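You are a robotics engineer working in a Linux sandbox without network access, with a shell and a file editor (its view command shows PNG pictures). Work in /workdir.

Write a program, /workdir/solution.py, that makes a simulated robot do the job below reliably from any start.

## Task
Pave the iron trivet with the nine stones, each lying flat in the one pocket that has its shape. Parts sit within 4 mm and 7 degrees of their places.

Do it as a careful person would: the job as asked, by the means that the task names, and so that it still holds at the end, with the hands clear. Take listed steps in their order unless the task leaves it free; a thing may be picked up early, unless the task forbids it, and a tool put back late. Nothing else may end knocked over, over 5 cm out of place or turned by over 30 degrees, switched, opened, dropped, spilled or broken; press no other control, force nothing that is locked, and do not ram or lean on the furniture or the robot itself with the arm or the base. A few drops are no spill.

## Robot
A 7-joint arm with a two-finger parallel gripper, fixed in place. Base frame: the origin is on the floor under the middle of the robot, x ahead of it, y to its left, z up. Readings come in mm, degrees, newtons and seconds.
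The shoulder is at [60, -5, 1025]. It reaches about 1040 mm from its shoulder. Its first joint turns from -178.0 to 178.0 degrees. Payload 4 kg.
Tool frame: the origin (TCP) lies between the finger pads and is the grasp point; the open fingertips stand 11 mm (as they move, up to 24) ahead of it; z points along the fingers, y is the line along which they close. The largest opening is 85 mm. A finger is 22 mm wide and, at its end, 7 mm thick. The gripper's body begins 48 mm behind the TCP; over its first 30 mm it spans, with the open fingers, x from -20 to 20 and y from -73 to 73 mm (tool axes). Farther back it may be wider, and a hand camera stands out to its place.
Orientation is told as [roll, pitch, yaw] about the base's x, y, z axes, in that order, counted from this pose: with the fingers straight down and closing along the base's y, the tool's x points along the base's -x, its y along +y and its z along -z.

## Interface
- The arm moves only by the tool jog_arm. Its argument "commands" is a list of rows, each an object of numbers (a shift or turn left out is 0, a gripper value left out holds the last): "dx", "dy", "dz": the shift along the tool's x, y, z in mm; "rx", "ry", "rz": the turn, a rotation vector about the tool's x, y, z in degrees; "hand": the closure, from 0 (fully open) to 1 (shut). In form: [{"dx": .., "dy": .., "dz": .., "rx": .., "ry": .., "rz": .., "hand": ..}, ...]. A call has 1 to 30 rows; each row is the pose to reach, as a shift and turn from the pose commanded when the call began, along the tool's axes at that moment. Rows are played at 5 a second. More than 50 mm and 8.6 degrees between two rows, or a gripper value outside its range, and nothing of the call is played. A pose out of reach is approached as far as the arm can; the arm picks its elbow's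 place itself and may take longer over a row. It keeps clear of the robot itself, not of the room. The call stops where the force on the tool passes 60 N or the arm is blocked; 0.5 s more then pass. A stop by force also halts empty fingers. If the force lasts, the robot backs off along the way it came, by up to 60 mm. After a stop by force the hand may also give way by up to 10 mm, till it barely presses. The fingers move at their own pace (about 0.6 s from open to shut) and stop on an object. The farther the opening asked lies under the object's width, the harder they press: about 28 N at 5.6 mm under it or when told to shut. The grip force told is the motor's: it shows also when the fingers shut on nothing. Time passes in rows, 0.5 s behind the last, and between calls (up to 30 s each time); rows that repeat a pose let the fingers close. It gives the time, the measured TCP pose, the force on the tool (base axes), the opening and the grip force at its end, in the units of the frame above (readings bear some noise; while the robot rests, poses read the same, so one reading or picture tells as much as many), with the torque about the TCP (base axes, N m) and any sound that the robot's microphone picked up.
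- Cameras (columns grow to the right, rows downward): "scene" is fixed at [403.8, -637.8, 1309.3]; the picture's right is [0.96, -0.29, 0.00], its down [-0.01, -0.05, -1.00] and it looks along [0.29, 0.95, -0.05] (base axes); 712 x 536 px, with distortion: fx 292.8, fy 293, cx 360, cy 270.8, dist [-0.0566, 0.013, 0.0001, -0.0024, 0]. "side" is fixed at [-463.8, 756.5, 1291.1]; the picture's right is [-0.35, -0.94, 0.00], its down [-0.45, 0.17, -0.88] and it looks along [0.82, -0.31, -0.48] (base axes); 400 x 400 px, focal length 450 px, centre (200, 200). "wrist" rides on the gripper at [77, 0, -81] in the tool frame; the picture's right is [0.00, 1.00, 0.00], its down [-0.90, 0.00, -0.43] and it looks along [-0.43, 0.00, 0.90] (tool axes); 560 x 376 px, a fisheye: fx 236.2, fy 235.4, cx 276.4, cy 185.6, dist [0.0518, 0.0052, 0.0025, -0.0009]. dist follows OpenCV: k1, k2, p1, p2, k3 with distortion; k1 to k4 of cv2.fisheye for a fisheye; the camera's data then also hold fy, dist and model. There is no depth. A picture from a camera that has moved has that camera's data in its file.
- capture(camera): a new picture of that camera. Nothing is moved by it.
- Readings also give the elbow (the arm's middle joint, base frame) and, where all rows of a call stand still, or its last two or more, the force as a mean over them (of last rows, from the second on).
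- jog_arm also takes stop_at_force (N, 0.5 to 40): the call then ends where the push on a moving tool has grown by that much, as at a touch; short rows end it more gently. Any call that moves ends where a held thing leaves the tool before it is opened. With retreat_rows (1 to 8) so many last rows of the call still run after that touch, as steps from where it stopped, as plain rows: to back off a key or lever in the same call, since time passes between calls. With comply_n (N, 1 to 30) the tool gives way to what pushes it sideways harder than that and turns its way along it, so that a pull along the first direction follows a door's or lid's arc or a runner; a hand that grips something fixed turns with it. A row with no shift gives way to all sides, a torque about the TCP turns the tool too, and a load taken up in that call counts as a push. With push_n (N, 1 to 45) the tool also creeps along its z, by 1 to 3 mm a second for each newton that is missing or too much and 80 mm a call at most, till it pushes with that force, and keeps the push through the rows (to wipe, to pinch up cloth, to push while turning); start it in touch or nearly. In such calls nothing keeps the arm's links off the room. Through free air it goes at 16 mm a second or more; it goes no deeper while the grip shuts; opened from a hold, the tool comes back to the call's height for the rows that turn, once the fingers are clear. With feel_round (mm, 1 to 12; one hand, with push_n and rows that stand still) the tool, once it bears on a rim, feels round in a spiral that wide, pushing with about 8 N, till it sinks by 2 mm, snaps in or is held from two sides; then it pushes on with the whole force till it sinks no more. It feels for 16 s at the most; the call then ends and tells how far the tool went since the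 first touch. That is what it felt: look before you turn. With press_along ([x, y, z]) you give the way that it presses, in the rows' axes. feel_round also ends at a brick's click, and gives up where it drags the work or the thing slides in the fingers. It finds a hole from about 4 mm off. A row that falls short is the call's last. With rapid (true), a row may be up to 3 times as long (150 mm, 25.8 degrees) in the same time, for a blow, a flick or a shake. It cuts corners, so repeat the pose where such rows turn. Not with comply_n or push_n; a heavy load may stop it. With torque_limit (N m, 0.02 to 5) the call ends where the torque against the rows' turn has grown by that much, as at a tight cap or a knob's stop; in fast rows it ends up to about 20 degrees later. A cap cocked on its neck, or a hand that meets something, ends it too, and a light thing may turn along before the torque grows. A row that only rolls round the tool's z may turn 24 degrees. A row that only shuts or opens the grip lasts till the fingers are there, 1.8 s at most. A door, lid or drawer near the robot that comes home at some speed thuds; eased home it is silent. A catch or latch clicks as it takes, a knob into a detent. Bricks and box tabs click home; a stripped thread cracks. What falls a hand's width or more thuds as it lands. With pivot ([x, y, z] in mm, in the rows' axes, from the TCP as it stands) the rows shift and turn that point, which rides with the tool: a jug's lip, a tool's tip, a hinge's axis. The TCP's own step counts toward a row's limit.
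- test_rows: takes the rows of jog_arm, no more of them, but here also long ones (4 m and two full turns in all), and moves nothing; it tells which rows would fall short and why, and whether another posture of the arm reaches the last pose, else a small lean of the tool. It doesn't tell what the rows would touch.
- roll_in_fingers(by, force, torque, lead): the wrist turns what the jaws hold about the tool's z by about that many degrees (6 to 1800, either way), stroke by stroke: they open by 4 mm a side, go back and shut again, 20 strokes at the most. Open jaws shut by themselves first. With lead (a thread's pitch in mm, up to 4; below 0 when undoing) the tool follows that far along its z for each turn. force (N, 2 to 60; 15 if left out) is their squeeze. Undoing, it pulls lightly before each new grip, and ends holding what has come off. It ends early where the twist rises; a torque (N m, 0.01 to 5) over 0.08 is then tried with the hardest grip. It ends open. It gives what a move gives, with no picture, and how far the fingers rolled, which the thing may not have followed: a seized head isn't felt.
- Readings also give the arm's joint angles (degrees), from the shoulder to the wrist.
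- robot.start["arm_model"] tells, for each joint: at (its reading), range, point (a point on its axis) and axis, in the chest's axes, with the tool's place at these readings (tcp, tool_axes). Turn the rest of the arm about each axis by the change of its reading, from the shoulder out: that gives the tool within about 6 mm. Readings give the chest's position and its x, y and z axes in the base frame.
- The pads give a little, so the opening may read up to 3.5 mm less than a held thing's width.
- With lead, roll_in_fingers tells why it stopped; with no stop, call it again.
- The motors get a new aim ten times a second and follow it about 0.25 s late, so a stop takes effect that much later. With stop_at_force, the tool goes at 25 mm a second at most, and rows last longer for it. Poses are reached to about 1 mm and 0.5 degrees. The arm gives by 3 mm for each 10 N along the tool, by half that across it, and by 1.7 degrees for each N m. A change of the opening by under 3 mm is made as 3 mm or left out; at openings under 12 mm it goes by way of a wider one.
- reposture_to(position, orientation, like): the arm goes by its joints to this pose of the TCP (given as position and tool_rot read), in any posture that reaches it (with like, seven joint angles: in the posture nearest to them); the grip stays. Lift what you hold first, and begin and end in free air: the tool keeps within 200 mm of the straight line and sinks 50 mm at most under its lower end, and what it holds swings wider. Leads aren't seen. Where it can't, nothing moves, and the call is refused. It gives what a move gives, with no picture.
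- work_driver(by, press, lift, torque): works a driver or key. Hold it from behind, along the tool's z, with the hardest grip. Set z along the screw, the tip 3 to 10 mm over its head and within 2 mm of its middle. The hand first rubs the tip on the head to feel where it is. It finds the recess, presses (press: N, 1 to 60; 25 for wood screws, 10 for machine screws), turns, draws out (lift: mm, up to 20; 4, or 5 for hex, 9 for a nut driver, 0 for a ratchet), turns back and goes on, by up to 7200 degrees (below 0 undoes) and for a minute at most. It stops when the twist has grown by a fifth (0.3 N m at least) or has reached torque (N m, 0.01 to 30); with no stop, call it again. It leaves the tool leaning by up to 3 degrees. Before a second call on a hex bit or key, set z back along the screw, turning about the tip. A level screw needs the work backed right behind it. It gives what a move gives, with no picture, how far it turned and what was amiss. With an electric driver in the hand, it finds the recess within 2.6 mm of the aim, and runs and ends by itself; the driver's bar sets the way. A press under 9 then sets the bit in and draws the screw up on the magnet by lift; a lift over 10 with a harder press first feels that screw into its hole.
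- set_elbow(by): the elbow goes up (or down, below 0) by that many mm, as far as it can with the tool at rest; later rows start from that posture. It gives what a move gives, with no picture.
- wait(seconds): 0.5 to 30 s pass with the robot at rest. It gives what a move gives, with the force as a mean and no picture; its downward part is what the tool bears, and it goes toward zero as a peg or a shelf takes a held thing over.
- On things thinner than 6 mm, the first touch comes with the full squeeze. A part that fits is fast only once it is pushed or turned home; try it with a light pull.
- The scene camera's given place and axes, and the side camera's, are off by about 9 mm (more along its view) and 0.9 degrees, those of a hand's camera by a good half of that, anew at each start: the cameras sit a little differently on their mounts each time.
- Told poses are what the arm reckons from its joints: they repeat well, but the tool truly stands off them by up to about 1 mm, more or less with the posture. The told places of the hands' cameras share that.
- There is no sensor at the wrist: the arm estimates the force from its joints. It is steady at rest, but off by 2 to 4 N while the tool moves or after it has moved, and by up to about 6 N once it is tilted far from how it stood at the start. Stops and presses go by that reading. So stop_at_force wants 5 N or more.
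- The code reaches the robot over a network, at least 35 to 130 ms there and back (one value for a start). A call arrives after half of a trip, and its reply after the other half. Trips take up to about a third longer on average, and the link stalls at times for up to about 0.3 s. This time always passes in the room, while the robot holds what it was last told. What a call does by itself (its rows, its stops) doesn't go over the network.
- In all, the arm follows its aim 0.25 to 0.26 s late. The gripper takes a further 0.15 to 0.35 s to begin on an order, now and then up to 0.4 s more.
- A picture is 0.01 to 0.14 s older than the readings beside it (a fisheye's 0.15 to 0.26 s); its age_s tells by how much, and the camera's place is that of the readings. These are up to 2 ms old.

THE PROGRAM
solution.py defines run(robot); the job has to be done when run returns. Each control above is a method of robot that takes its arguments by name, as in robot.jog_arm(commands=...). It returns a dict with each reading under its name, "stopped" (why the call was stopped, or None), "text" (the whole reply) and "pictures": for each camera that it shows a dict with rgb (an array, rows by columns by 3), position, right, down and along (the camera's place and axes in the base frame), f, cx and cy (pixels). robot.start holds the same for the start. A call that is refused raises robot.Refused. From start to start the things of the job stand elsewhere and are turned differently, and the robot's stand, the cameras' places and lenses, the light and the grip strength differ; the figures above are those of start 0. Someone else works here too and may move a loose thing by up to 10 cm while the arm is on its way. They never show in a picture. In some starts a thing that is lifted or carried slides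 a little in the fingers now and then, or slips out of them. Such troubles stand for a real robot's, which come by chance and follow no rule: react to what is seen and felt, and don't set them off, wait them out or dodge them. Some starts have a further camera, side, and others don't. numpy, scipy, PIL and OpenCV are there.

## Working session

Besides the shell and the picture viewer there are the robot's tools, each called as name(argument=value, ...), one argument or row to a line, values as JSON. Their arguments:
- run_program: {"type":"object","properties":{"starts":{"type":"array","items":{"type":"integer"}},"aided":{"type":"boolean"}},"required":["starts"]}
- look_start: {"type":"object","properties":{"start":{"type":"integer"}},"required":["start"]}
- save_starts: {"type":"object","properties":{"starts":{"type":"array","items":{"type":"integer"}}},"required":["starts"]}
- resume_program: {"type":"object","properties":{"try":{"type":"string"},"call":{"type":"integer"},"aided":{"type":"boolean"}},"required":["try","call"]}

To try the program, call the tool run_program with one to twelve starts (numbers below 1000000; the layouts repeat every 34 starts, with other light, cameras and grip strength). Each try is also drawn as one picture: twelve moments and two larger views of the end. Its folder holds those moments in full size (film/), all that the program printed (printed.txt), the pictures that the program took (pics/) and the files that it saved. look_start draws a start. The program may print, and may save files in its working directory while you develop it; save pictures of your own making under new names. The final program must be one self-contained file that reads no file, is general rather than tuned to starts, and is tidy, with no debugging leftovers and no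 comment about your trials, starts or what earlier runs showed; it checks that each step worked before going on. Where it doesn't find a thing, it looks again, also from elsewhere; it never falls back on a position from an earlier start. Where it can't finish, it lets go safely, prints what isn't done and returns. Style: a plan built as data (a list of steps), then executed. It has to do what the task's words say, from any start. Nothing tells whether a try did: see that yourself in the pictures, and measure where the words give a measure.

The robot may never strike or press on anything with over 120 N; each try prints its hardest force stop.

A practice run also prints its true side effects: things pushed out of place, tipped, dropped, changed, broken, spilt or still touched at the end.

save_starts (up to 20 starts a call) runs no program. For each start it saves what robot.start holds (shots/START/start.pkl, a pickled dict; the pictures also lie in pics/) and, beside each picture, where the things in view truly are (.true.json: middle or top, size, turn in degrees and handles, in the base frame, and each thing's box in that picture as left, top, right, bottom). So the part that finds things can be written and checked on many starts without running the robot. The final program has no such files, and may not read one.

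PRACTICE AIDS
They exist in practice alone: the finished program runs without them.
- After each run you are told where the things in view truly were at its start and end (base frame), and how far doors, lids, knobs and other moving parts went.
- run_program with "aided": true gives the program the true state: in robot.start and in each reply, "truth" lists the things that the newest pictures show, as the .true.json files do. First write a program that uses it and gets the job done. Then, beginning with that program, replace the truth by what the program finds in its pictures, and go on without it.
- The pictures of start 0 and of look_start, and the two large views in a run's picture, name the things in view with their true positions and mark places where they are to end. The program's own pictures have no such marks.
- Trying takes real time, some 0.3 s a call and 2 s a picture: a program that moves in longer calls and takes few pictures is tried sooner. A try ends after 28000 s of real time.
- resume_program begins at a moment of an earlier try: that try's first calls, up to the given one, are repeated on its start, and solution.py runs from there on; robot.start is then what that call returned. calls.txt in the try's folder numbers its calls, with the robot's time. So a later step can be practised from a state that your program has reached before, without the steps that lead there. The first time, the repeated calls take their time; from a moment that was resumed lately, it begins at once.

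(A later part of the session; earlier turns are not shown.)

run_program(
  starts=[0],
  aided=true,
)

```text
start 0: the program ran to its end; ended at 126 s after 103 calls; force stops 0; side effects: none; picture: runs/003_start0/film.png
truly, at the start (base frame, mm): iron trivet middle [434.0, 521.0, 769.0], turned -46.0 degrees; beige stone middle [274.0, 665.0, 775.0], turned -3.0 degrees; grey stone middle [193.0, 598.0, 775.0], turned 96.0 degrees; brown stone middle [172.0, 694.0, 775.0], turned 104.0 degrees; brown stone middle [76.0, 733.0, 775.0], turned -5.0 degrees; beige stone middle [147.0, 803.0, 775.0], turned -4.0 degrees; grey stone middle [624.0, 158.0, 775.0], turned -77.0 degrees; grey stone middle [540.0, 247.0, 775.0], turned 179.0 degrees; brown stone middle [616.0, 311.0, 775.0], turned 54.0 degrees; beige stone middle [699.0, 226.0, 775.0], turned 114.0 degrees; beech stone tray middle [621.0, 236.0, 766.0], turned -46.0 degrees
truly, at the end (base frame, mm): iron trivet middle [434.0, 521.0, 769.0], turned -46.0 degrees; beige stone middle [274.0, 665.0, 775.0], turned -3.0 degrees; grey stone middle [193.0, 598.0, 775.0], turned 96.0 degrees; brown stone middle [172.0, 694.0, 775.0], turned 104.0 degrees; brown stone middle [76.0, 733.0, 775.0], turned -5.0 degrees; beige stone middle [147.0, 803.0, 775.0], turned -4.0 degrees; grey stone middle [624.0, 158.0, 775.0], turned -77.0 degrees; grey stone middle [540.0, 247.0, 775.0], turned 179.0 degrees; brown stone middle [616.0, 311.0, 775.0], turned 54.0 degrees; beige stone middle [699.0, 226.0, 775.0], turned 114.0 degrees; beech stone tray middle [621.0, 236.0, 766.0], turned -46.0 degrees
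truly, parts that move: lighter safety catch slides from 0 (shut) to 14 (open) mm: 0 at the start, 0 to 0 on the way, 0 at the end; lighter button slides from 0 (shut) to 3 (open) mm: -0 at the start, -0 to -0 on the way, -0 at the end; test key slides from 0 (shut) to 3 (open) mm: -0 at the start, -0 to -0 on the way, -0 at the end
] -20 0 -> [257.8, 727.8, 826.1] [4.3, 2.7, -51.8] [74.8, 81.3, -17.3, 1.1, 17.7, 92.6, 53.0] [-0.4, -0.1, -0.2] 85.3 None [] 1.32 74.9
look s None None 0.58
go [152.5 640.4 839. ] -110 0 -> [178.0, 737.4, 824.6] [-2.7, 4.2, -142.0] [80.2, 75.1, -8.2, 15.5, 8.9, 84.7, -44.3] [2.4, -0.3, 0.0] 85.3 None [] 1.32 79.1
look s None None 0.8
go [129.6 713.5 839. ] -20 0 -> [179.8, 745.4, 824.7] [-1.8, 5.1, -130.3] [81.1, 80.7, -7.6, 2.4, 8.7, 91.8, -31.5] [0.9, 0.5, -0.8] 85.3 None [] 1.12 82.3
look s None None 0.55
go [ 56.5 679.4 839. ] -110 0 -> [179.2, 747.8, 824.7] [-2.4, 5.2, -133.9] [81.1, 80.6, -7.5, 2.5, 8.6, 91.3, -35.1] [0.9, -0.2, -1.0] 85.3 None [] 0.6 84.3
look s None None 0.77
go [200.6 783.5 839. ] -20 0 -> [186.5, 747.8, 824.5] [-1.9, 5.6, -130.0] [80.7, 80.7, -6.6, 2.3, 7.8, 91.2, -30.8] [0.6, -0.4, -1.0] 85.3 None [] 0.74 86.5
look s None None 0.55
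go [127.5 749.4 839. ] -110 0 -> [186.0, 749.4, 824.9] [-2.5, 5.7, -133.7] [80.7, 80.5, -6.6, 2.7, 7.7, 90.7, -34.5] [0.6, 0.7, -1.1] 85.3 None [] 0.64 88.6
look s None None 0.55
go [677.6 138.5 839. ] -20 0 -> [447.5, -26.5, 753.2] [5.8, 2.7, -43.6] [-36.5, 47.1, -40.1, 118.2, 48.5, 29.9, 99.1] [0.8, 0.6, -1.1] 85.3 None [] 0.91 96.4
look s None None 0.56
go [604.5 104.4 839. ] -110 0 -> [367.8, -28.1, 750.9] [-2.6, 5.6, -134.0] [-23.5, 36.9, -15.8, 133.3, 18.3, 10.5, 38.9] [0.0, 0.0, -0.2] 85.3 None [] 1.29 100.6
look s None None 0.81
go [593.6 227.5 839. ] -20 0 -> [406.0, 88.8, 763.8] [5.7, 2.4, -43.2] [-15.4, 40.8, -34.7, 125.9, 48.5, 22.4, 79.3] [-0.1, -0.6, -1.3] 85.3 None [] 1.26 104.8
look s None None 0.65
go [520.5 193.4 839. ] -110 0 -> [326.0, 86.1, 760.8] [-2.8, 5.7, -133.8] [2.9, 33.1, -11.5, 140.7, 13.0, 3.6, 21.0] [1.1, 0.4, 0.6] 85.3 None [] 1.36 108.8
look s None None 0.61
go [669.6 291.5 839. ] -20 0 -> [501.4, 116.0, 770.3] [5.7, 2.6, -43.1] [-14.9, 48.4, -40.0, 106.7, 41.9, 36.5, 88.4] [0.3, 0.8, -1.0] 85.3 None [] 1.27 112.9
look s None None 0.6
go [596.5 257.4 839. ] -110 0 -> [421.3, 114.4, 767.7] [-2.7, 5.7, -133.7] [1.5, 36.9, -15.7, 122.4, 12.4, 18.8, 21.0] [0.2, -0.5, -0.1] 85.3 None [] 1.34 117.0
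look s None None 0.58
go [752.6 206.5 839. ] -20 0 -> [543.8, 5.5, 760.0] [5.7, 2.7, -43.4] [-29.3, 53.5, -42.8, 99.7, 42.9, 41.9, 103.4] [0.3, -0.1, 0.3] 85.3 None [] 1.47 121.2
look s None None 0.59
go [679.5 172.4 839. ] -110 0 -> [463.4, 3.9, 757.3] [-2.6, 5.8, -133.6] [-17.6, 41.0, -18.9, 116.4, 15.9, 23.2, 35.3] [0.7, 1.0, 0.1] 85.3 None [] 1.35 125.3
look s None None 0.58
```

```bash
cd /workdir; ls runs/003_start0 runs/003_start0/pics | head -30; head -70 runs/003_start0/printed.txt | cut -c1-260; head -12 runs/003_start0/calls.txt | cut -c1-250
```

```text
runs/003_start0:
calls.txt
film
film.png
log.pkl
pics
printed.txt
solution.py

runs/003_start0/pics:
000_scene.json
000_scene.png
000_side.json
000_side.png
000_wrist.json
000_wrist.png
003_wrist.json
003_wrist.png
007_wrist.json
007_wrist.png
010_wrist.json
010_wrist.png
014_wrist.json
014_wrist.png
017_wrist.json
017_wrist.png
021_wrist.json
021_wrist.png
024_wrist.json
024_wrist.png
go [486. 521. 959.] 0 0 -> [485.4, 521.0, 958.7] [-0.1, 0.0, 0.0] [45.6, 60.6, -26.2, 25.9, 22.8, 95.9, 123.2] [1.0, -0.4, -0.7] 85.3 None [] 1.36 3.0
look t None None 0.75
taken
clock: 3.0
position: [485.4, 521.0, 958.7]
tool_rot: [-0.1, 0.0, 0.0]
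contact_force: [1.0, -0.4, -0.7]
ft_torque: [0.05, 0.13, 0.26]
opening: 85.3
grip_force: 0.0
joint angles: [45.6, 60.6, -26.2, 25.9, 22.8, 95.9, 123.2]
elbow: [320.0, 257.0, 1233.9]
joints allow a turn about the tool's z of: [310.0, -50.0]
chest position: [-0.2, 0.0, 1024.9]
chest axes: [[1.0, 0.0, 0.0], [0.0, 1.0, 0.0], [0.0, 0.0, 1.0]]
go [486. 521. 899.] 0 0 -> [486.1, 520.8, 898.2] [0.0, 0.0, 0.0] [43.6, 61.0, -26.3, 36.7, 22.9, 85.3, 121.0] [0.4, -0.5, -0.6] 85.3 None [] 0.53 5.2
look t None None 0.57
go [463.  492.  846.1] -45 22 -> [462.7, 491.9, 846.9] [-0.1, 22.0, -44.9] [28.3, 59.4, -29.8, 57.3, 3.6, 67.4, 89.1] [0.2, -1.1, 0.2] 85.3 None [] 0.86 8.3
look t None None 0.66
go [434. 469. 899.] -90 0 -> [434.0, 469.0, 898.9] [0.1, 0.3, -90.0] [47.3, 46.5, -8.5, 63.8, 6.5, 69.8, 34.7] [0.1, -0.4, -0.2] 85.3 None [] 0.86 11.4
look t None None 0.87
go [405.  492.  846.1] -135 22 -> [405.2, 491.3, 845.6] [-0.1, 22.2, -135.3] [62.3, 38.6, 8.0, 96.4, -1.0, 23.5, -11.5] [-0.8, -0.3, -0.6] 85.3 None [] 1.01 14.5
look t None None 0.62
go [382. 521. 899.] -180 0 -> [381.6, 521.0, 898.4] [0.3, -0.2, 179.8] [66.8, 49.0, 19.7, 59.9, -15.3, 73.7, -49.3] [1.1, 0.1, -0.7] 85.3 None [] 0.95 17.6
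look t None None 0.8
go [405.  550.  846.1] -225 22 -> [405.0, 550.1, 845.6] [0.3, 21.9, 135.2] [77.7, 66.7, 37.4, 39.9, -12.8, 85.0, -102.1] [0.1, 0.9, -0.3] 85.3 None [] 0.95 20.9
look t None None 0.61
go [434. 573. 899.] -270 0 -> [433.9, 573.4, 898.8] [-0.1, 0.3, 90.1] [64.6, 63.1, 33.3, 31.5, -29.1, 90.0, -137.8] [0.5, -0.5, 0.6] 85.3 None [] 0.89 24.0
look t None None 0.74
go [434. 538. 829.] -270 0 -> [433.5, 538.3, 829.7] [0.0, 0.1, 90.1] [67.7, 61.0, 34.5, 51.7, -30.8, 74.7, -130.2] [0.6, 0.5, 0.6] 85.3 None [] 0.57 26.3
look t None None 0.6
go [417. 521. 829.] -180 0 -> [416.8, 521.3, 829.4] [0.1, 0.1, 180.0] [61.9, 55.2, 14.8, 59.4, -13.1, 66.9, -48.1] [0.2, 0.5, -0.7] 85.3 None [] 2.58 30.5
look t None None 0.62
go [434. 504. 829.] -90 0 -> [433.5, 503.7, 829.4] [0.0, -0.1, -89.9] [51.3, 54.6, -4.9, 60.2, 4.5, 65.5, 34.1] [0.6, 0.4, -0.7] 85.3 None [] 1.52 34.6
look t None None 0.91
go [451. 521. 829.] 0 0 -> [451.5, 521.1, 828.4] [0.1, -0.1, 0.2] [43.9, 60.4, -24.8, 51.9, 22.7, 71.5, 115.9] [0.9, -0.8, -0.6] 85.3 None [] 1.5 38.7
look t None None 0.62
go [531. 521. 829.] 0 0 -> [530.7, 520.8, 828.5] [0.1, 0.1, 0.0] [42.7, 69.9, -24.3, 29.0, 22.8, 83.4, 125.7] [0.8, -0.5, 0.1] 85.3 None [] 0.6 41.0
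look t None None 0.6
go [434. 424. 829.] -90 0 -> [434.2, 423.6, 829.3] [0.1, 0.3, -90.3] [45.2, 46.5, -5.7, 77.8, 4.9, 55.7, 37.7] [0.7, 1.0, -0.2] 85.3 None [] 1.49 45.1
look t None None 0.86
go [337. 521. 829.] -180 0 -> [336.7, 520.8, 828.5] [0.0, -0.1, -180.0] [70.2, 49.9, 16.5, 71.7, -14.6, 60.5, -51.9] [1.0, -0.8, -0.2] 85.3 None [] 1.35 49.2
look t None None 0.65
go [434.  530.9 930.2] -90 -20 -> [411.0, 527.1, 906.9] [0.2, -15.2, -110.9] [57.6, 75.1, -11.5, 2.1, 14.9, 117.7, 12.4] [1.1, 0.5, -1.6] 85.3 None [] 1.72 54.0
look t None None 0.69
go [327.6 645.5 839. ] -20 0 -> [354.3, 678.8, 825.4] [4.6, 1.5, -40.6] [63.3, 73.1, -20.2, 21.3, 19.6, 82.0, 68.7] [0.1, 1.1, -0.3] 85.3 None [] 1.17 57.8
look s None None 0.73
go [254.5 611.4 839. ] -110 0 -> [274.1, 673.0, 822.5] [-1.4, 4.5, -130.8] [70.4, 64.0, -6.9, 41.0, 7.1, 70.6, -26.0] [0.1, 0.3, -1.3] 85.3 None [] 1.26 61.9
look s None None 0.71
go [246.6 578.5 839. ] -20 0 -> [255.5, 645.0, 820.0] [4.7, 1.8, -40.5] [63.4, 60.5, -25.7, 53.9, 25.1, 65.0, 53.5] [1.6, 0.5, 0.1] 85.3 None [] 1.24 66.0
look s None None 0.81
go [173.5 544.4 839. ] -110 0 -> [175.0, 639.2, 816.4] [-1.5, 4.6, -130.7] [77.8, 55.1, -5.4, 62.0, 6.5, 58.5, -34.5] [0.4, -0.3, -1.1] 85.3 None [] 1.52 70.9
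look s None None 0.56
go [225.6 674.5 839. ] -20 0 -> [257.8, 727.8, 826.1] [4.3, 2.7, -51.8] [74.8, 81.3, -17.3, 1.1, 17.7, 92.6, 53.0] [-0.4, -0.1, -0.2] 85.3 None [] 1.32 74.9
look s None None 0.58
go [152.5 640.4 839. ] -110 0 -> [178.0, 737.4, 824.6] [-2.7, 4.2, -142.0] [80.2, 75.1, -8.2, 15.5, 8.9, 84.7, -44.3] [2.4, -0.3, 0.0] 85.3 None [] 1.32 79.1
look s None None 0.8
go [129.6 713.5 839. ] -20 0 -> [179.8, 745.4, 824.7] [-1.8, 5.1, -130.3] [81.1, 80.7, -7.6, 2.4, 8.7, 91.8, -31.5] [0.9, 0.5, -0.8] 85.3 None [] 1.12 82.3
look s None None 0.55
go [ 56.5 679.4 839. ] -110 0 -> [179.2, 747.8, 824.7] [-2.4, 5.2, -133.9] [81.1, 80.6, -7.5, 2.5, 8.6, 91.3, -35.1] [0.9, -0.2, -1.0] 85.3 None [] 0.6 84.3
look s None None 0.77
go [200.6 783.5 839. ] -20 0 -> [186.5, 747.8, 824.5] [-1.9, 5.6, -130.0] [80.7, 80.7, -6.6, 2.3, 7.8, 91.2, -30.8] [0.6, -0.4, -1.0] 85.3 None [] 0.74 86.5
look s None None 0.55
go [127.5 749.4 839. ] -110 0 -> [186.0, 749.4, 824.9] [-2.5, 5.7, -133.7] [80.7, 80.5, -6.6, 2.7, 7.7, 90.7, -34.5] [0.6, 0.7, -1.1] 85.3 None [] 0.64 88.6
look s None None 0.55
go [677.6 138.5 839. ] -20 0 -> [447.5, -26.5, 753.2] [5.8, 2.7, -43.6] [-36.5, 47.1, -40.1, 118.2, 48.5, 29.9, 99.1] [0.8, 0.6, -1.1] 85.3 None [] 0.91 96.4
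look s None None 0.56
go [604.5 104.4 839. ] -110 0 -> [367.8, -28.1, 750.9] [-2.6, 5.6, -134.0] [-23.5, 36.9, -15.8, 133.3, 18.3, 10.5, 38.9] [0.0, 0.0, -0.2] 85.3 None [] 1.29 100.6
look s None None 0.81
go [593.6 227.5 839. ] -20 0 -> [406.0, 88.8, 763.8] [5.7, 2.4, -43.2] [-15.4, 40.8, -34.7, 125.9, 48.5, 22.4, 79.3] [-0.1, -0.6, -1.3] 85.3 None [] 1.26 104.8
1 3.0 s jog_arm
2 4.0 s wait
3 4.1 s capture
4 5.2 s jog_arm
5 6.3 s wait
6 6.4 s capture
7 8.3 s jog_arm
8 9.4 s wait
9 9.4 s capture
10 11.4 s jog_arm
11 12.5 s wait
12 12.6 s capture
```

```bash
cd /workdir; python3 -c "
import pickle,cv2,numpy as np
st,log=pickle.load(open('runs/003_start0/log.pkl','rb'))
print(log[0][1].keys())
ims=[cv2.resize(log[i][1]['pictures']['wrist']['rgb'][:,:,::-1],None,fx=1.7,fy=1.7,interpolation=cv2.INTER_CUBIC) for i in (1,4,8,17)]
cv2.imwrite('/tmp/v/a.jpg',np.vstack([np.hstack(ims[:2]),np.hstack(ims[2:])]),[1,92])
print({k:v for k,v in log[1][1]['pictures']['wrist'].items() if k!='rgb'})
"
```

```text
dict_keys(['stopped', 'text', 'taken', 'truth', 'pictures'])
{'position': array([408.7, 521. , 979.6]), 'right': array([-0.0012,  1.    ,  0.0019]), 'down': array([9.021e-01, 2.000e-04, 4.316e-01]), 'along': array([ 0.4316,  0.0022, -0.9021]), 'f': 236.2, 'cx': 276.4, 'cy': 185.6, 'fy': 235.4, 'dist': array([ 0.0518,  0.0052,  0.0025, -0.0009]), 'model': 'fisheye', 'age_s': 0.186}
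```

View /tmp/v/a.jpg

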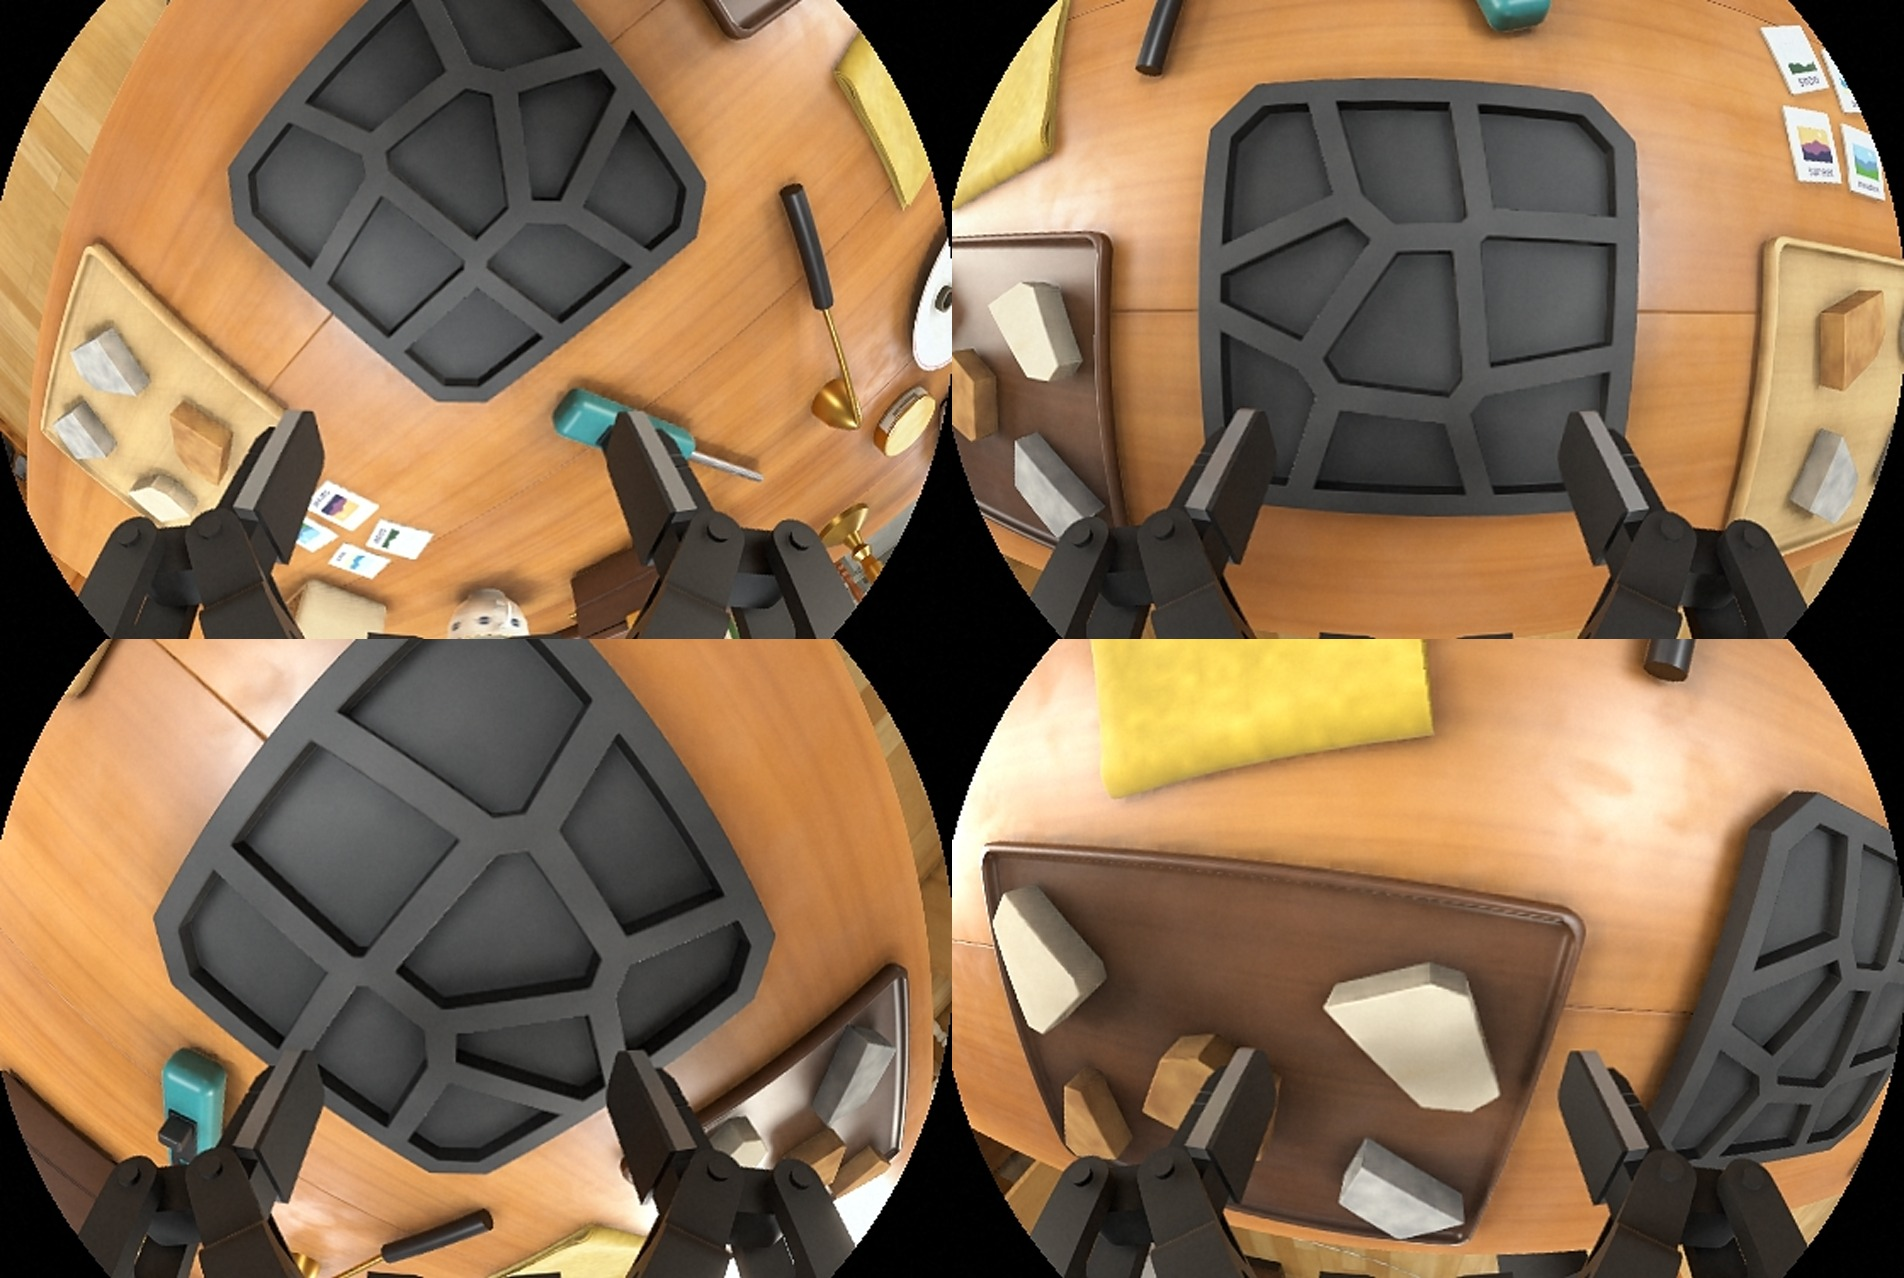

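```bash
cd /workdir; cat > dev/cam.py <<'E'
import numpy as np, cv2, pickle
from scipy.spatial.transform import Rotation as Rot
def camR(p): 
    M=np.column_stack([p['right'],p['down'],p['along']]); u,_,vt=np.linalg.svd(M); return u@vt
def project(p,X,he=np.zeros(6)):
    R=camR(p); c=p['position']+R@he[:3]; R=R@Rot.from_rotvec(he[3:],degrees=True).as_matrix()
    q=(np.asarray(X)-c)@R
    r=np.hypot(q[...,0],q[...,1]); th=np.arctan2(r,q[...,2]); k=p['dist']; t2=th*th
    s=th*(1+t2*(k[0]+t2*(k[1]+t2*(k[2]+t2*k[3]))))/np.maximum(r,1e-9)
    return np.stack([p['f']*s*q[...,0]+p['cx'],p['fy']*s*q[...,1]+p['cy']],-1)
def ortho(p,c,yaw,z,half,res,he=np.zeros(6)):
    g=np.arange(-half,half+1e-6,res); u,v=np.meshgrid(g,-g); a=np.radians(yaw)
    X=np.stack([c[0]+u*np.cos(a)-v*np.sin(a),c[1]+u*np.sin(a)+v*np.cos(a),np.full_like(u,z)],-1)
    uv=project(p,X,he).astype(np.float32)
    return cv2.remap(p['rgb'],uv[...,0],uv[...,1],cv2.INTER_CUBIC)
E
cd dev; python3 -c "
from cam import *
st,log=pickle.load(open('../runs/003_start0/log.pkl','rb'))
o=ortho(log[2][1]['pictures']['wrist'],(434,521),-46,778,110,0.2)[:,:,::-1]
o=np.clip(o.astype(float)*2,0,255).astype(np.uint8)
for k in range(-100,101,20):
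    x=int((k+110)/0.2); cv2.line(o,(x,0),(x,12),(0,0,255)); cv2.putText(o,str(k),(x-10,25),0,.4,(0,0,255)); cv2.line(o,(0,1100-x),(12,1100-x),(0,0,255));cv2.putText(o,str(k),(14,1104-x),0,.4,(0,0,255))
cv2.imwrite('/tmp/v/a.jpg',o)
"
```

```text
(no output)
```

View /tmp/v/a.jpg

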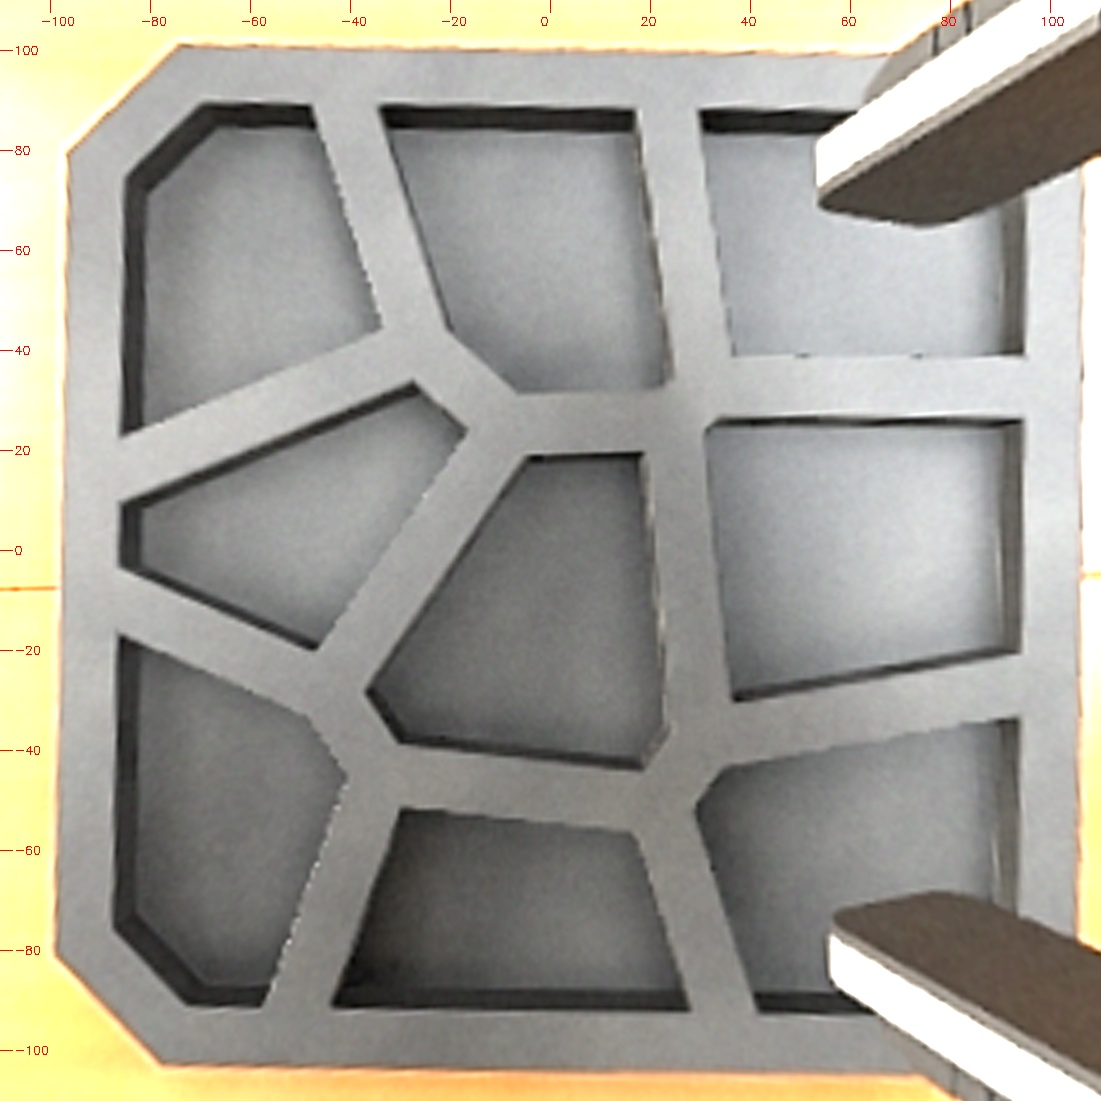

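```bash
cd /workdir/dev; cat > ba.py <<'E'
from cam import *
from scipy.optimize import least_squares
from scipy.ndimage import map_coordinates
import json
st,log=pickle.load(open('../runs/003_start0/log.pkl','rb'))
pics=[l[1]['pictures']['wrist'] for l in log[:15]]
px=[[(204,102),(125,178),(119,436),(383,326),(312,103)],
[(380,105),(447,328),(519,393),(660,388),(674,378),(636,107)],
[(699,109),(735,356),(1026,355),(1028,190),(950,112)],
[(120,502),(120,567),(317,651),(469,429),(415,381)],
[(527,455),(365,692),(399,742),(642,770),(671,735),(643,452)],
[(716,418),(704,428),(735,703),(1021,651),(1024,420)],
[(118,633),(113,928),(188,1004),(265,1006),(346,775),(310,717)],
[(399,807),(331,1007),(691,1011),(636,833)],
[(723,768),(694,805),(757,1012),(940,1014),(1018,938),(1019,717)]]
def r2(a): a=np.radians(a); return np.array([[np.cos(a),-np.sin(a)],[np.sin(a),np.cos(a)]])
polys=[((np.array(p)-[572,558])*[1,-1]*0.2*198/204)@r2(0.8).T for p in px]
outer=np.array([(99,-78),(99,78),(78,99),(-78,99),(-99,78),(-99,-78),(-78,-99),(78,-99)],float)
polys.append(outer)
sizes=[len(p) for p in polys]; idx=np.cumsum([0]+sizes)
V0=np.vstack(polys)
E=[(idx[k]+i,idx[k]+(i+1)%sizes[k],k) for k in range(10) for i in range(sizes[k])]
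mask=np.ones((376,560),np.uint8)
cv2.fillPoly(mask,[np.array([(160,234),(197,234),(200,376),(0,376),(50,300),(120,290)]),np.array([(350,234),(387,234),(430,290),(500,300),(560,376),(350,376)])],0)
yy,xx=np.mgrid[:376,:560]; mask[np.hypot(xx-280,yy-188)>270]=0; mask[:4]=0; mask[360:]=0
grays=[(p['rgb'].astype(np.float32)@np.array([.3,.59,.11],np.float32)) for p in pics]
NV=len(pics)
def unpack(x): return x[:6],x[6:10],x[10],x[11:11+6*NV].reshape(-1,6),x[11+6*NV:].reshape(-1,2)
def world(T,P,dz=0): return np.column_stack([P@r2(T[3]).T+T[:2],np.full(len(P),T[2])+dz])
x=np.r_[np.zeros(6),434,521,778,-46,8,np.zeros(6*NV),V0.ravel()]
def measure(x,rad,floor):
    he,T,dep,dv,V=unpack(x); obs=[]
    for vi,p in enumerate(pics):
        rows=[]
        cl=(p['position'][:2]-T[:2])@r2(T[3]); H=p['position'][2]-T[2]
        for a,b,k in E:
            L=np.linalg.norm(V[b]-V[a]); n=max(1,int(L/3))
            t=(np.arange(n)+.5)/n; 
            if L>8: t=t[(t*L>1.5)&((1-t)*L>1.5)]
            d=(V[b]-V[a])/L; nin=np.array([-d[1],d[0]])
            vis=(cl-V[a])@nin/H
            for lev in ([0,1] if floor and k<9 and vis>0.3 else [0]):
                if k==9 and vis<0.05: continue
                if k<9 and -0.03<vis<0.2: continue
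                tt=t if lev==0 else t[(t*L>7)&((1-t)*L>7)]
                if not len(tt): continue
                P=V[a]+tt[:,None]*(V[b]-V[a]); dz=-dep*lev
                u=project(p,world(T,P,dz),he+dv[vi]); tg=project(p,world(T,P+d*.1,dz),he+dv[vi])-u; tg/=np.linalg.norm(tg,axis=1)[:,None]
                nn=np.column_stack([-tg[:,1],tg[:,0]]); ii=project(p,world(T,P+nin*.1,dz),he+dv[vi])-u; nn*=np.sign((nn*ii).sum(1))[:,None]
                s=np.arange(-rad-1,rad+1.01,.25)
                prof=0
                for o in (-1,0,1):
                    q=u[:,None]+nn[:,None]*s[None,:,None]+tg[:,None]*o
                    prof=prof+map_coordinates(grays[vi],[q[...,1],q[...,0]],order=1,mode='nearest')/3
                g=(prof[:,:-4]-prof[:,4:])*(1 if lev==0 else -1); sc=s[2:-2]
                j=np.clip(g.argmax(1),1,g.shape[1]-2); r=np.arange(len(j))
                den=g[r,j-1]-2*g[r,j]+g[r,j+1]; off=sc[j]+.25*np.clip(.5*(g[r,j-1]-g[r,j+1])/np.minimum(den,-1e-6),-1,1)
                ui=np.round(u).astype(int); ok=(ui[:,0]>=0)&(ui[:,0]<560)&(ui[:,1]>=0)&(ui[:,1]<376)
                ok[ok]&=mask[ui[ok,1],ui[ok,0]]>0; ok&=(g[r,j]>3)&(np.abs(off)<rad)
                for i in np.nonzero(ok)[0]: rows.append((a,b,tt[i],lev,*(u[i]+nn[i]*off[i]),*nn[i],vis,k))
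        obs.append(np.array(rows))
    return obs
def res(x,obs,wv,wp):
    he,T,dep,dv,V=unpack(x); out=[]
    for vi,o in enumerate(obs):
        a=o[:,0].astype(int); b=o[:,1].astype(int); P=V[a]+o[:,2:3]*(V[b]-V[a])
        out.append(((project(pics[vi],world(T,P,-dep*o[:,3]),he+dv[vi])-o[:,4:6])*o[:,6:8]).sum(1))
    r=np.concatenate(out); r=np.sign(r)*np.sqrt(2*.3**2*np.log1p(.5*(r/.3)**2))
    return np.r_[r,(V-V0).ravel()*np.repeat(np.r_[np.full(idx[9],wv),np.full(8,wv)],2),(dv*[1,1,1,4,4,4]).ravel()*wp,(dep-8)*.01]
for it,(rad,wv,fl,wp) in enumerate([(7,30,0,100),(5,30,0,100),(3,1,0,100),(2,.05,0,10),(2,.05,1,3),(1.5,.05,1,1)]):
    obs=measure(x,rad,fl)
    s=least_squares(res,x,args=(obs,wv,wp),method='lm',max_nfev=200*12); x=s.x
    he,T,dep,dv,V=unpack(x); n=sum(len(o) for o in obs)
    print(it,n,np.round(np.sqrt(np.mean(s.fun[:n]**2)),3),np.round(he,2),np.round(T,2),round(dep,2),flush=True)
print(np.round(dv,2))
for k in range(10): print(np.round(V[idx[k]:idx[k+1]],1).tolist())
o=np.vstack(obs); r=s.fun[:n]
for nm,m in (('outer',o[:,9]==9),('far',(o[:,9]<9)&(o[:,8]>0)&(o[:,3]==0)),('near',(o[:,9]<9)&(o[:,8]<0)),('floor',o[:,3]==1)): print(nm,m.sum(),r[m].mean(),r[m].std())
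pickle.dump((he,T,dep,dv,[V[idx[k]:idx[k+1]] for k in range(10)]),open('ba.pkl','wb'))
E
time python3 ba.py
```

```text
0 7254 0.443 [ 0.36 -4.77  6.61 -0.03  0.51 -0.31] [434.12 521.5  776.58 -46.27] 8.0
1 8608 0.324 [ 0.46 -4.88  6.6  -0.04  0.52 -0.35] [434.12 521.53 776.67 -46.25] 8.0
2 8606 0.203 [ 0.42 -4.96  6.83 -0.08  0.53 -0.34] [434.11 521.5  777.15 -46.32] 8.0
3 8623 0.173 [ 0.54 -4.84  6.81 -0.05  0.49 -0.34] [434.11 521.5  777.25 -46.33] 8.0
4 10226 0.198 [ 0.6  -4.73  6.66 -0.03  0.45 -0.28] [434.13 521.46 777.37 -46.4 ] 8.93
5 10255 0.197 [ 0.63 -4.66  6.48 -0.03  0.42 -0.2 ] [434.09 521.48 777.47 -46.47] 8.94
[[-0.29  0.14 -0.03  0.03  0.06  0.02]
 [-0.3   0.24 -0.18  0.07  0.05 -0.01]
 [ 0.11 -0.06  0.01  0.05 -0.02 -0.02]
 [ 0.19  0.07 -0.04 -0.04 -0.04 -0.02]
 [ 0.26  0.04  0.14  0.   -0.03  0.01]
 [-0.02  0.18  0.03 -0.02  0.02  0.01]
 [ 0.09 -0.07  0.16  0.02  0.04  0.07]
 [ 0.28  0.04 -0.11 -0.03  0.01  0.04]
 [ 0.02  0.    0.33  0.02  0.06  0.03]
 [-0.16 -0.03 -0.05 -0.03  0.05  0.05]
 [ 0.09 -0.2   0.03 -0.02 -0.04 -0.02]
 [-0.03  0.2  -0.08  0.1  -0.01 -0.07]
 [ 0.02 -0.22 -0.23 -0.07 -0.08 -0.03]
 [-0.14 -0.22 -0.09 -0.06 -0.06 -0.04]
 [-0.12 -0.1   0.09 -0.02  0.01  0.01]]
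[[-72.8, 87.1], [-87.4, 72.6], [-87.4, 21.9], [-36.8, 43.6], [-51.5, 87.0]]
[[-39.1, 87.0], [-24.8, 43.8], [-10.5, 31.2], [16.6, 32.6], [19.6, 35.3], [11.4, 86.9]]
[[23.0, 87.0], [30.2, 39.3], [87.0, 39.7], [87.0, 72.4], [72.5, 87.0]]
[[-87.4, 9.2], [-87.4, -2.9], [-49.2, -19.0], [-20.1, 24.4], [-30.7, 33.8]]
[[-9.2, 19.7], [-39.8, -26.2], [-32.9, -36.4], [14.4, -41.1], [20.0, -32.9], [14.0, 20.8]]
[[29.5, 27.6], [24.5, 27.0], [30.8, -27.8], [86.9, -17.3], [87.0, 28.1]]
[[-87.4, -15.6], [-87.3, -72.9], [-72.8, -87.2], [-58.3, -87.2], [-42.8, -42.7], [-50.7, -30.9]]
[[-32.2, -48.2], [-45.6, -87.2], [24.5, -87.2], [13.1, -52.6]]
[[29.4, -39.8], [23.6, -48.3], [36.8, -87.2], [72.3, -87.2], [86.9, -72.5], [86.9, -29.1]]
[[98.6, -77.6], [98.7, 77.4], [77.2, 98.7], [-77.6, 98.7], [-98.8, 77.5], [-98.7, -77.8], [-77.5, -98.9], [77.3, -98.8]]
outer 2795 -0.0010570240306887139 0.14531858565609673
far 3139 0.0015468037272583807 0.16618331952443635
near 2676 0.01173505911757899 0.20006870009414157
floor 1645 -0.018394848268548616 0.29442077910117576
real	0m53.784s
user	0m54.024s
sys	0m0.714s
```

```bash
cd /workdir/dev; cat > grips.py <<'E'
from cam import *
import glob,json
he,T,dep,dv,polys=pickle.load(open('ba.pkl','rb'))
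def normals(P):
    d=np.roll(P,-1,0)-P; d/=np.linalg.norm(d,axis=1)[:,None]; return np.column_stack([d[:,1],-d[:,0]])
def inset(P,c):
    n=normals(P); h=(n*P).sum(1)-c
    return np.array([np.linalg.solve([n[i-1],n[i]],[h[i-1],h[i]]) for i in range(len(P))])
def cen(P):
    Q=np.roll(P,-1,0); w=P[:,0]*Q[:,1]-P[:,1]*Q[:,0]; return ((P+Q)*w[:,None]).sum(0)/3/w.sum()
for k,P in enumerate(polys[:9]):
    S=inset(P,1.2); c=cen(S); n=normals(S)
    print('ABCDEFGHI'[k],np.round(np.ptp(S,axis=0),1),np.round(c,1),np.round((S.max(0)+S.min(0))/2,1))
    for i in range(len(S)):
        t=np.array([-n[i,1],n[i,0]]); h=(S-c)@n[i]; j=h.argmin(); s=(S-c)@t
        angs=[np.degrees(np.arccos(-n[m]@n[i])) for m in (j-1,j)]
        print('   edge',i,'dir %.0f'%np.degrees(np.arctan2(n[i,1],n[i,0])),'width %.1f'%np.ptp(h),'edge span %.1f..%.1f'%(s[i],s[(i+1)%len(S)]),'vertex at %.1f'%s[j],'nbrs %.1f %.1f'%(s[j-1],s[(j+1)%len(S)]),'angs',np.round(angs,1))
for s in range(24):
    d=pickle.load(open(f'../shots/{s}/start.pkl','rb')); p=d['position']
    print(s,d['joint angles'],round(np.degrees(np.arctan2(p[1],p[0]-60))))
E
python3 grips.py
```

```text
A [47.9 62.1] [-65.9  56.9] [-62.3  54.8]
   edge 0 dir 135 width 53.5 edge span -15.9..3.7 vertex at -10.8 nbrs 37.7 -30.0 angs [21.5 64. ]
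   edge 1 dir -180 width 47.9 edge span -15.3..33.1 vertex at 12.6 nbrs 33.1 -28.9 angs [66.8 18.7]
   edge 2 dir -67 width 51.6 edge span -31.6..20.4 vertex at 5.6 nbrs 23.9 -12.6 angs [23.4 21.5]
   edge 3 dir 19 width 51.9 edge span -20.8..23.1 vertex at -24.9 nbrs 21.0 -20.8 angs [18.7 94.5]
   edge 4 dir 90 width 62.1 edge span -13.5..6.5 vertex at 20.1 nbrs 20.3 -27.7 angs [89.8 23.4]
B [55.7 53.4] [-7.1 60.9] [-9.5 59.1]
   edge 0 dir -162 width 45.4 edge span -33.1..10.4 vertex at -18.0 nbrs 31.9 -33.1 angs [ 9.2 71.6]
   edge 1 dir -131 width 53.5 edge span -1.6..16.6 vertex at -3.2 nbrs 35.8 -39.2 angs [39.6 41.2]
   edge 2 dir -87 width 54.7 edge span -4.4..21.9 vertex at -29.0 nbrs 18.7 -17.4 angs [  3.  105.4]
   edge 3 dir -48 width 74.6 edge span -1.1..1.9 vertex at -5.6 nbrs 29.6 -23.4 angs [42.4 65.9]
   edge 4 dir 9 width 47.2 edge span -28.9..21.7 vertex at 29.3 nbrs 21.7 -13.6 angs [99.2  9.2]
   edge 5 dir 90 width 53.3 edge span -17.5..30.3 vertex at 2.9 nbrs 16.6 -23.3 angs [41.2  3. ]
C [61.4 45.3] [55.8 63. ] [55.1 63.2]
   edge 0 dir -171 width 58.7 edge span -27.2..18.6 vertex at -4.3 nbrs 26.4 -20.1 angs [ 8.7 36.3]
   edge 1 dir -90 width 45.3 edge span -24.7..29.8 vertex at -31.3 nbrs 16.4 -24.7 angs [ 0.4 98.2]
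   edge 2 dir -0 width 61.4 edge span -22.1..8.9 vertex at 22.7 nbrs 22.8 -22.5 angs [89.9  8.7]
   edge 3 dir 45 width 60.8 edge span -14.9..4.7 vertex at 1.4 nbrs 38.3 -36.8 angs [36.3 45.5]
   edge 4 dir 90 width 45.3 edge span -16.2..31.4 vertex at 24.6 nbrs 31.4 -30.0 angs [81.4  0.4]
D [64.5 49.9] [-53.7   7.4] [-54.    7.5]
   edge 0 dir -180 width 64.5 edge span -1.0..9.5 vertex at -16.8 nbrs 24.9 -25.0 angs [33.8 48.1]
   edge 1 dir -113 width 53.3 edge span -26.2..13.5 vertex at 11.3 nbrs 23.0 -30.3 angs [19.  46.3]
   edge 2 dir -34 width 44.8 edge span -18.4..31.7 vertex at -17.2 nbrs 33.5 -26.0 angs [32.7 33.8]
   edge 3 dir 48 width 62.6 edge span -12.7..-0.3 vertex at 17.8 nbrs 24.9 -19.7 angs [48.1 19. ]
   edge 4 dir 113 width 38.4 edge span -30.9..29.4 vertex at 6.2 nbrs 33.6 -36.0 angs [46.3 32.7]
E [57.1 59.4] [ -5.4 -13.3] [ -9.8 -10.1]
   edge 0 dir 146 width 51.1 edge span -24.7..29.0 vertex at 2.7 nbrs 11.5 -37.5 angs [ 0.9 40. ]
   edge 1 dir -146 width 68.1 edge span -7.8..3.1 vertex at -16.9 nbrs 29.6 -28.1 angs [27.8 58.5]
   edge 2 dir -96 width 59.0 edge span -24.5..21.7 vertex at 14.9 nbrs 25.9 -6.3 angs [77.9  8.4]
   edge 3 dir -35 width 51.5 edge span -11.0..-2.3 vertex at 24.4 nbrs 37.4 -29.4 angs [52.7  0.9]
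   edge 4 dir 6 width 56.0 edge span -21.9..30.6 vertex at -9.2 nbrs 32.0 -18.8 angs [40.  27.8]
   edge 5 dir 93 width 59.4 edge span -19.8..1.7 vertex at -17.9 nbrs 27.9 -23.2 angs [ 8.4 52.7]
F [60.  53.2] [56.2  2.9] [55.8  0.2]
   edge 0 dir 97 width 52.7 edge span 23.7..27.5 vertex at 27.7 nbrs 27.5 -27.0 angs [90.2  3.8]
   edge 1 dir -173 width 59.7 edge span -26.4..26.3 vertex at -20.4 nbrs 22.5 -26.4 angs [ 6.7 83.8]
   edge 2 dir -79 width 52.6 edge span -29.4..25.4 vertex at -25.7 nbrs -21.9 -29.4 angs [ 3.8 86. ]
   edge 3 dir -0 width 60.0 edge span -19.2..24.0 vertex at 23.0 nbrs 23.5 -29.4 angs [83.1  6.7]
   edge 4 dir 90 width 52.8 edge span -29.7..26.5 vertex at 24.6 nbrs 30.3 -29.3 angs [83.8 10.2]
G [42.1 68.6] [-68.4 -52.5] [-65.1 -51.7]
   edge 0 dir -180 width 42.0 edge span -35.1..19.9 vertex at -9.6 nbrs 33.5 -20.6 angs [19.3 33.9]
   edge 1 dir -135 width 53.1 edge span 1.4..20.7 vertex at -2.4 nbrs 10.6 -37.3 angs [11.5 21.8]
   edge 2 dir -90 width 68.5 edge span -3.8..9.3 vertex at -17.9 nbrs 16.9 -17.6 angs [22.6 90.3]
   edge 3 dir -19 width 48.1 edge span -28.6..17.1 vertex at 27.3 nbrs 25.0 -24.6 angs [93.5 19.3]
   edge 4 dir 34 width 51.3 edge span -5.6..7.6 vertex at -6.6 nbrs 39.1 -25.6 angs [33.9 11.5]
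   edge 5 dir 67 width 57.9 edge span -7.6..30.0 vertex at -9.3 nbrs 8.6 -21.5 angs [21.8 22.6]
H [66.8 36.5] [-10.8 -70. ] [-10.5 -67.7]
   edge 0 dir 161 width 63.2 edge span -12.7..25.9 vertex at 4.2 nbrs 25.9 -22.8 angs [71.  37.3]
   edge 1 dir -90 width 36.5 edge span -33.2..33.7 vertex at -20.6 nbrs 23.0 -33.2 angs [ 5.6 71. ]
   edge 2 dir 18 width 63.4 edge span -25.8..8.2 vertex at -4.8 nbrs 26.0 -25.8 angs [37.3 71.7]
   edge 3 dir 84 width 37.6 edge span -21.3..22.5 vertex at 31.4 nbrs 22.5 -35.1 angs [103.4   5.6]
I [60.8 55.5] [ 58.2 -59.3] [ 55.3 -58.3]
   edge 0 dir 145 width 63.4 edge span 0.8..10.0 vertex at -5.1 nbrs 14.4 -39.2 angs [10.4 34.6]
   edge 1 dir -161 width 63.3 edge span -20.9..18.7 vertex at -18.3 nbrs 21.0 -26.4 angs [18.8 81.8]
   edge 2 dir -90 width 55.5 edge span -20.5..13.6 vertex at 27.5 nbrs 27.5 -28.1 angs [89.9 10.6]
   edge 3 dir -45 width 61.3 edge span -9.4..10.4 vertex at -6.8 nbrs 39.7 -15.9 angs [34.5 10.4]
   edge 4 dir 0 width 60.8 edge span -12.8..28.7 vertex at 10.8 nbrs 18.4 -26.7 angs [34.6 18.8]
   edge 5 dir 101 width 52.0 edge span -32.3..24.2 vertex at -8.4 nbrs 25.1 -24.7 angs [10.6 34.5]
0 [1.4, 14.9, -31.3, 80.0, 7.7, 87.1, 147.8] 25
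1 [-25.8, 24.2, -66.5, 83.9, 22.2, 86.2, 139.7] 18
2 [64.1, 15.0, -1.9, 91.0, 0.5, 73.8, 113.9] 66
3 [17.8, 28.5, -21.6, 78.8, 10.4, 74.7, 140.2] 31
4 [-3.5, 18.2, -38.6, 94.9, 11.9, 71.1, 142.3] 26
5 [-42.6, 39.4, -92.4, 85.1, 39.6, 95.3, 133.9] 6
6 [-25.4, 30.8, -63.2, 80.7, 27.2, 85.0, 143.1] 12
7 [-2.3, 15.1, -33.1, 80.4, 8.2, 86.9, 149.6] 22
8 [-47.6, 43.2, -95.4, 88.0, 43.2, 95.1, 135.0] 1
9 [36.2, 23.0, -5.0, 75.3, 1.9, 81.9, 139.1] 40
10 [90.9, 8.5, -0.6, 89.5, 0.1, 82.0, 88.5] 92
11 [83.5, 7.4, -1.8, 88.4, 0.2, 84.3, 94.7] 85
12 [118.1, -46.8, 78.1, 92.0, 46.0, 97.2, 142.2] -10
13 [46.9, 20.6, -3.0, 86.7, 1.1, 72.6, 129.8] 49
14 [126.8, -44.1, 83.2, 95.6, 43.7, 90.7, 134.3] 0
15 [80.2, 18.4, 3.0, 80.1, -1.0, 81.5, 102.7] 78
16 [75.3, 13.1, 0.4, 84.0, -0.1, 82.9, 105.0] 75
17 [-6.1, 22.2, -42.3, 78.6, 14.8, 84.8, 144.6] 22
18 [47.1, 20.1, -1.6, 85.3, 0.6, 74.6, 131.0] 48
19 [-0.1, 25.8, -40.4, 82.0, 16.8, 78.4, 139.0] 26
20 [83.3, 20.1, -1.1, 84.3, 0.5, 75.5, 95.5] 84
21 [-34.9, 22.9, -63.6, 85.6, 20.5, 84.0, 150.8] 9
22 [68.6, 5.5, -1.7, 91.6, 0.2, 83.0, 109.7] 70
23 [125.6, -40.0, 82.4, 93.4, 39.6, 92.2, 136.4] 2
```

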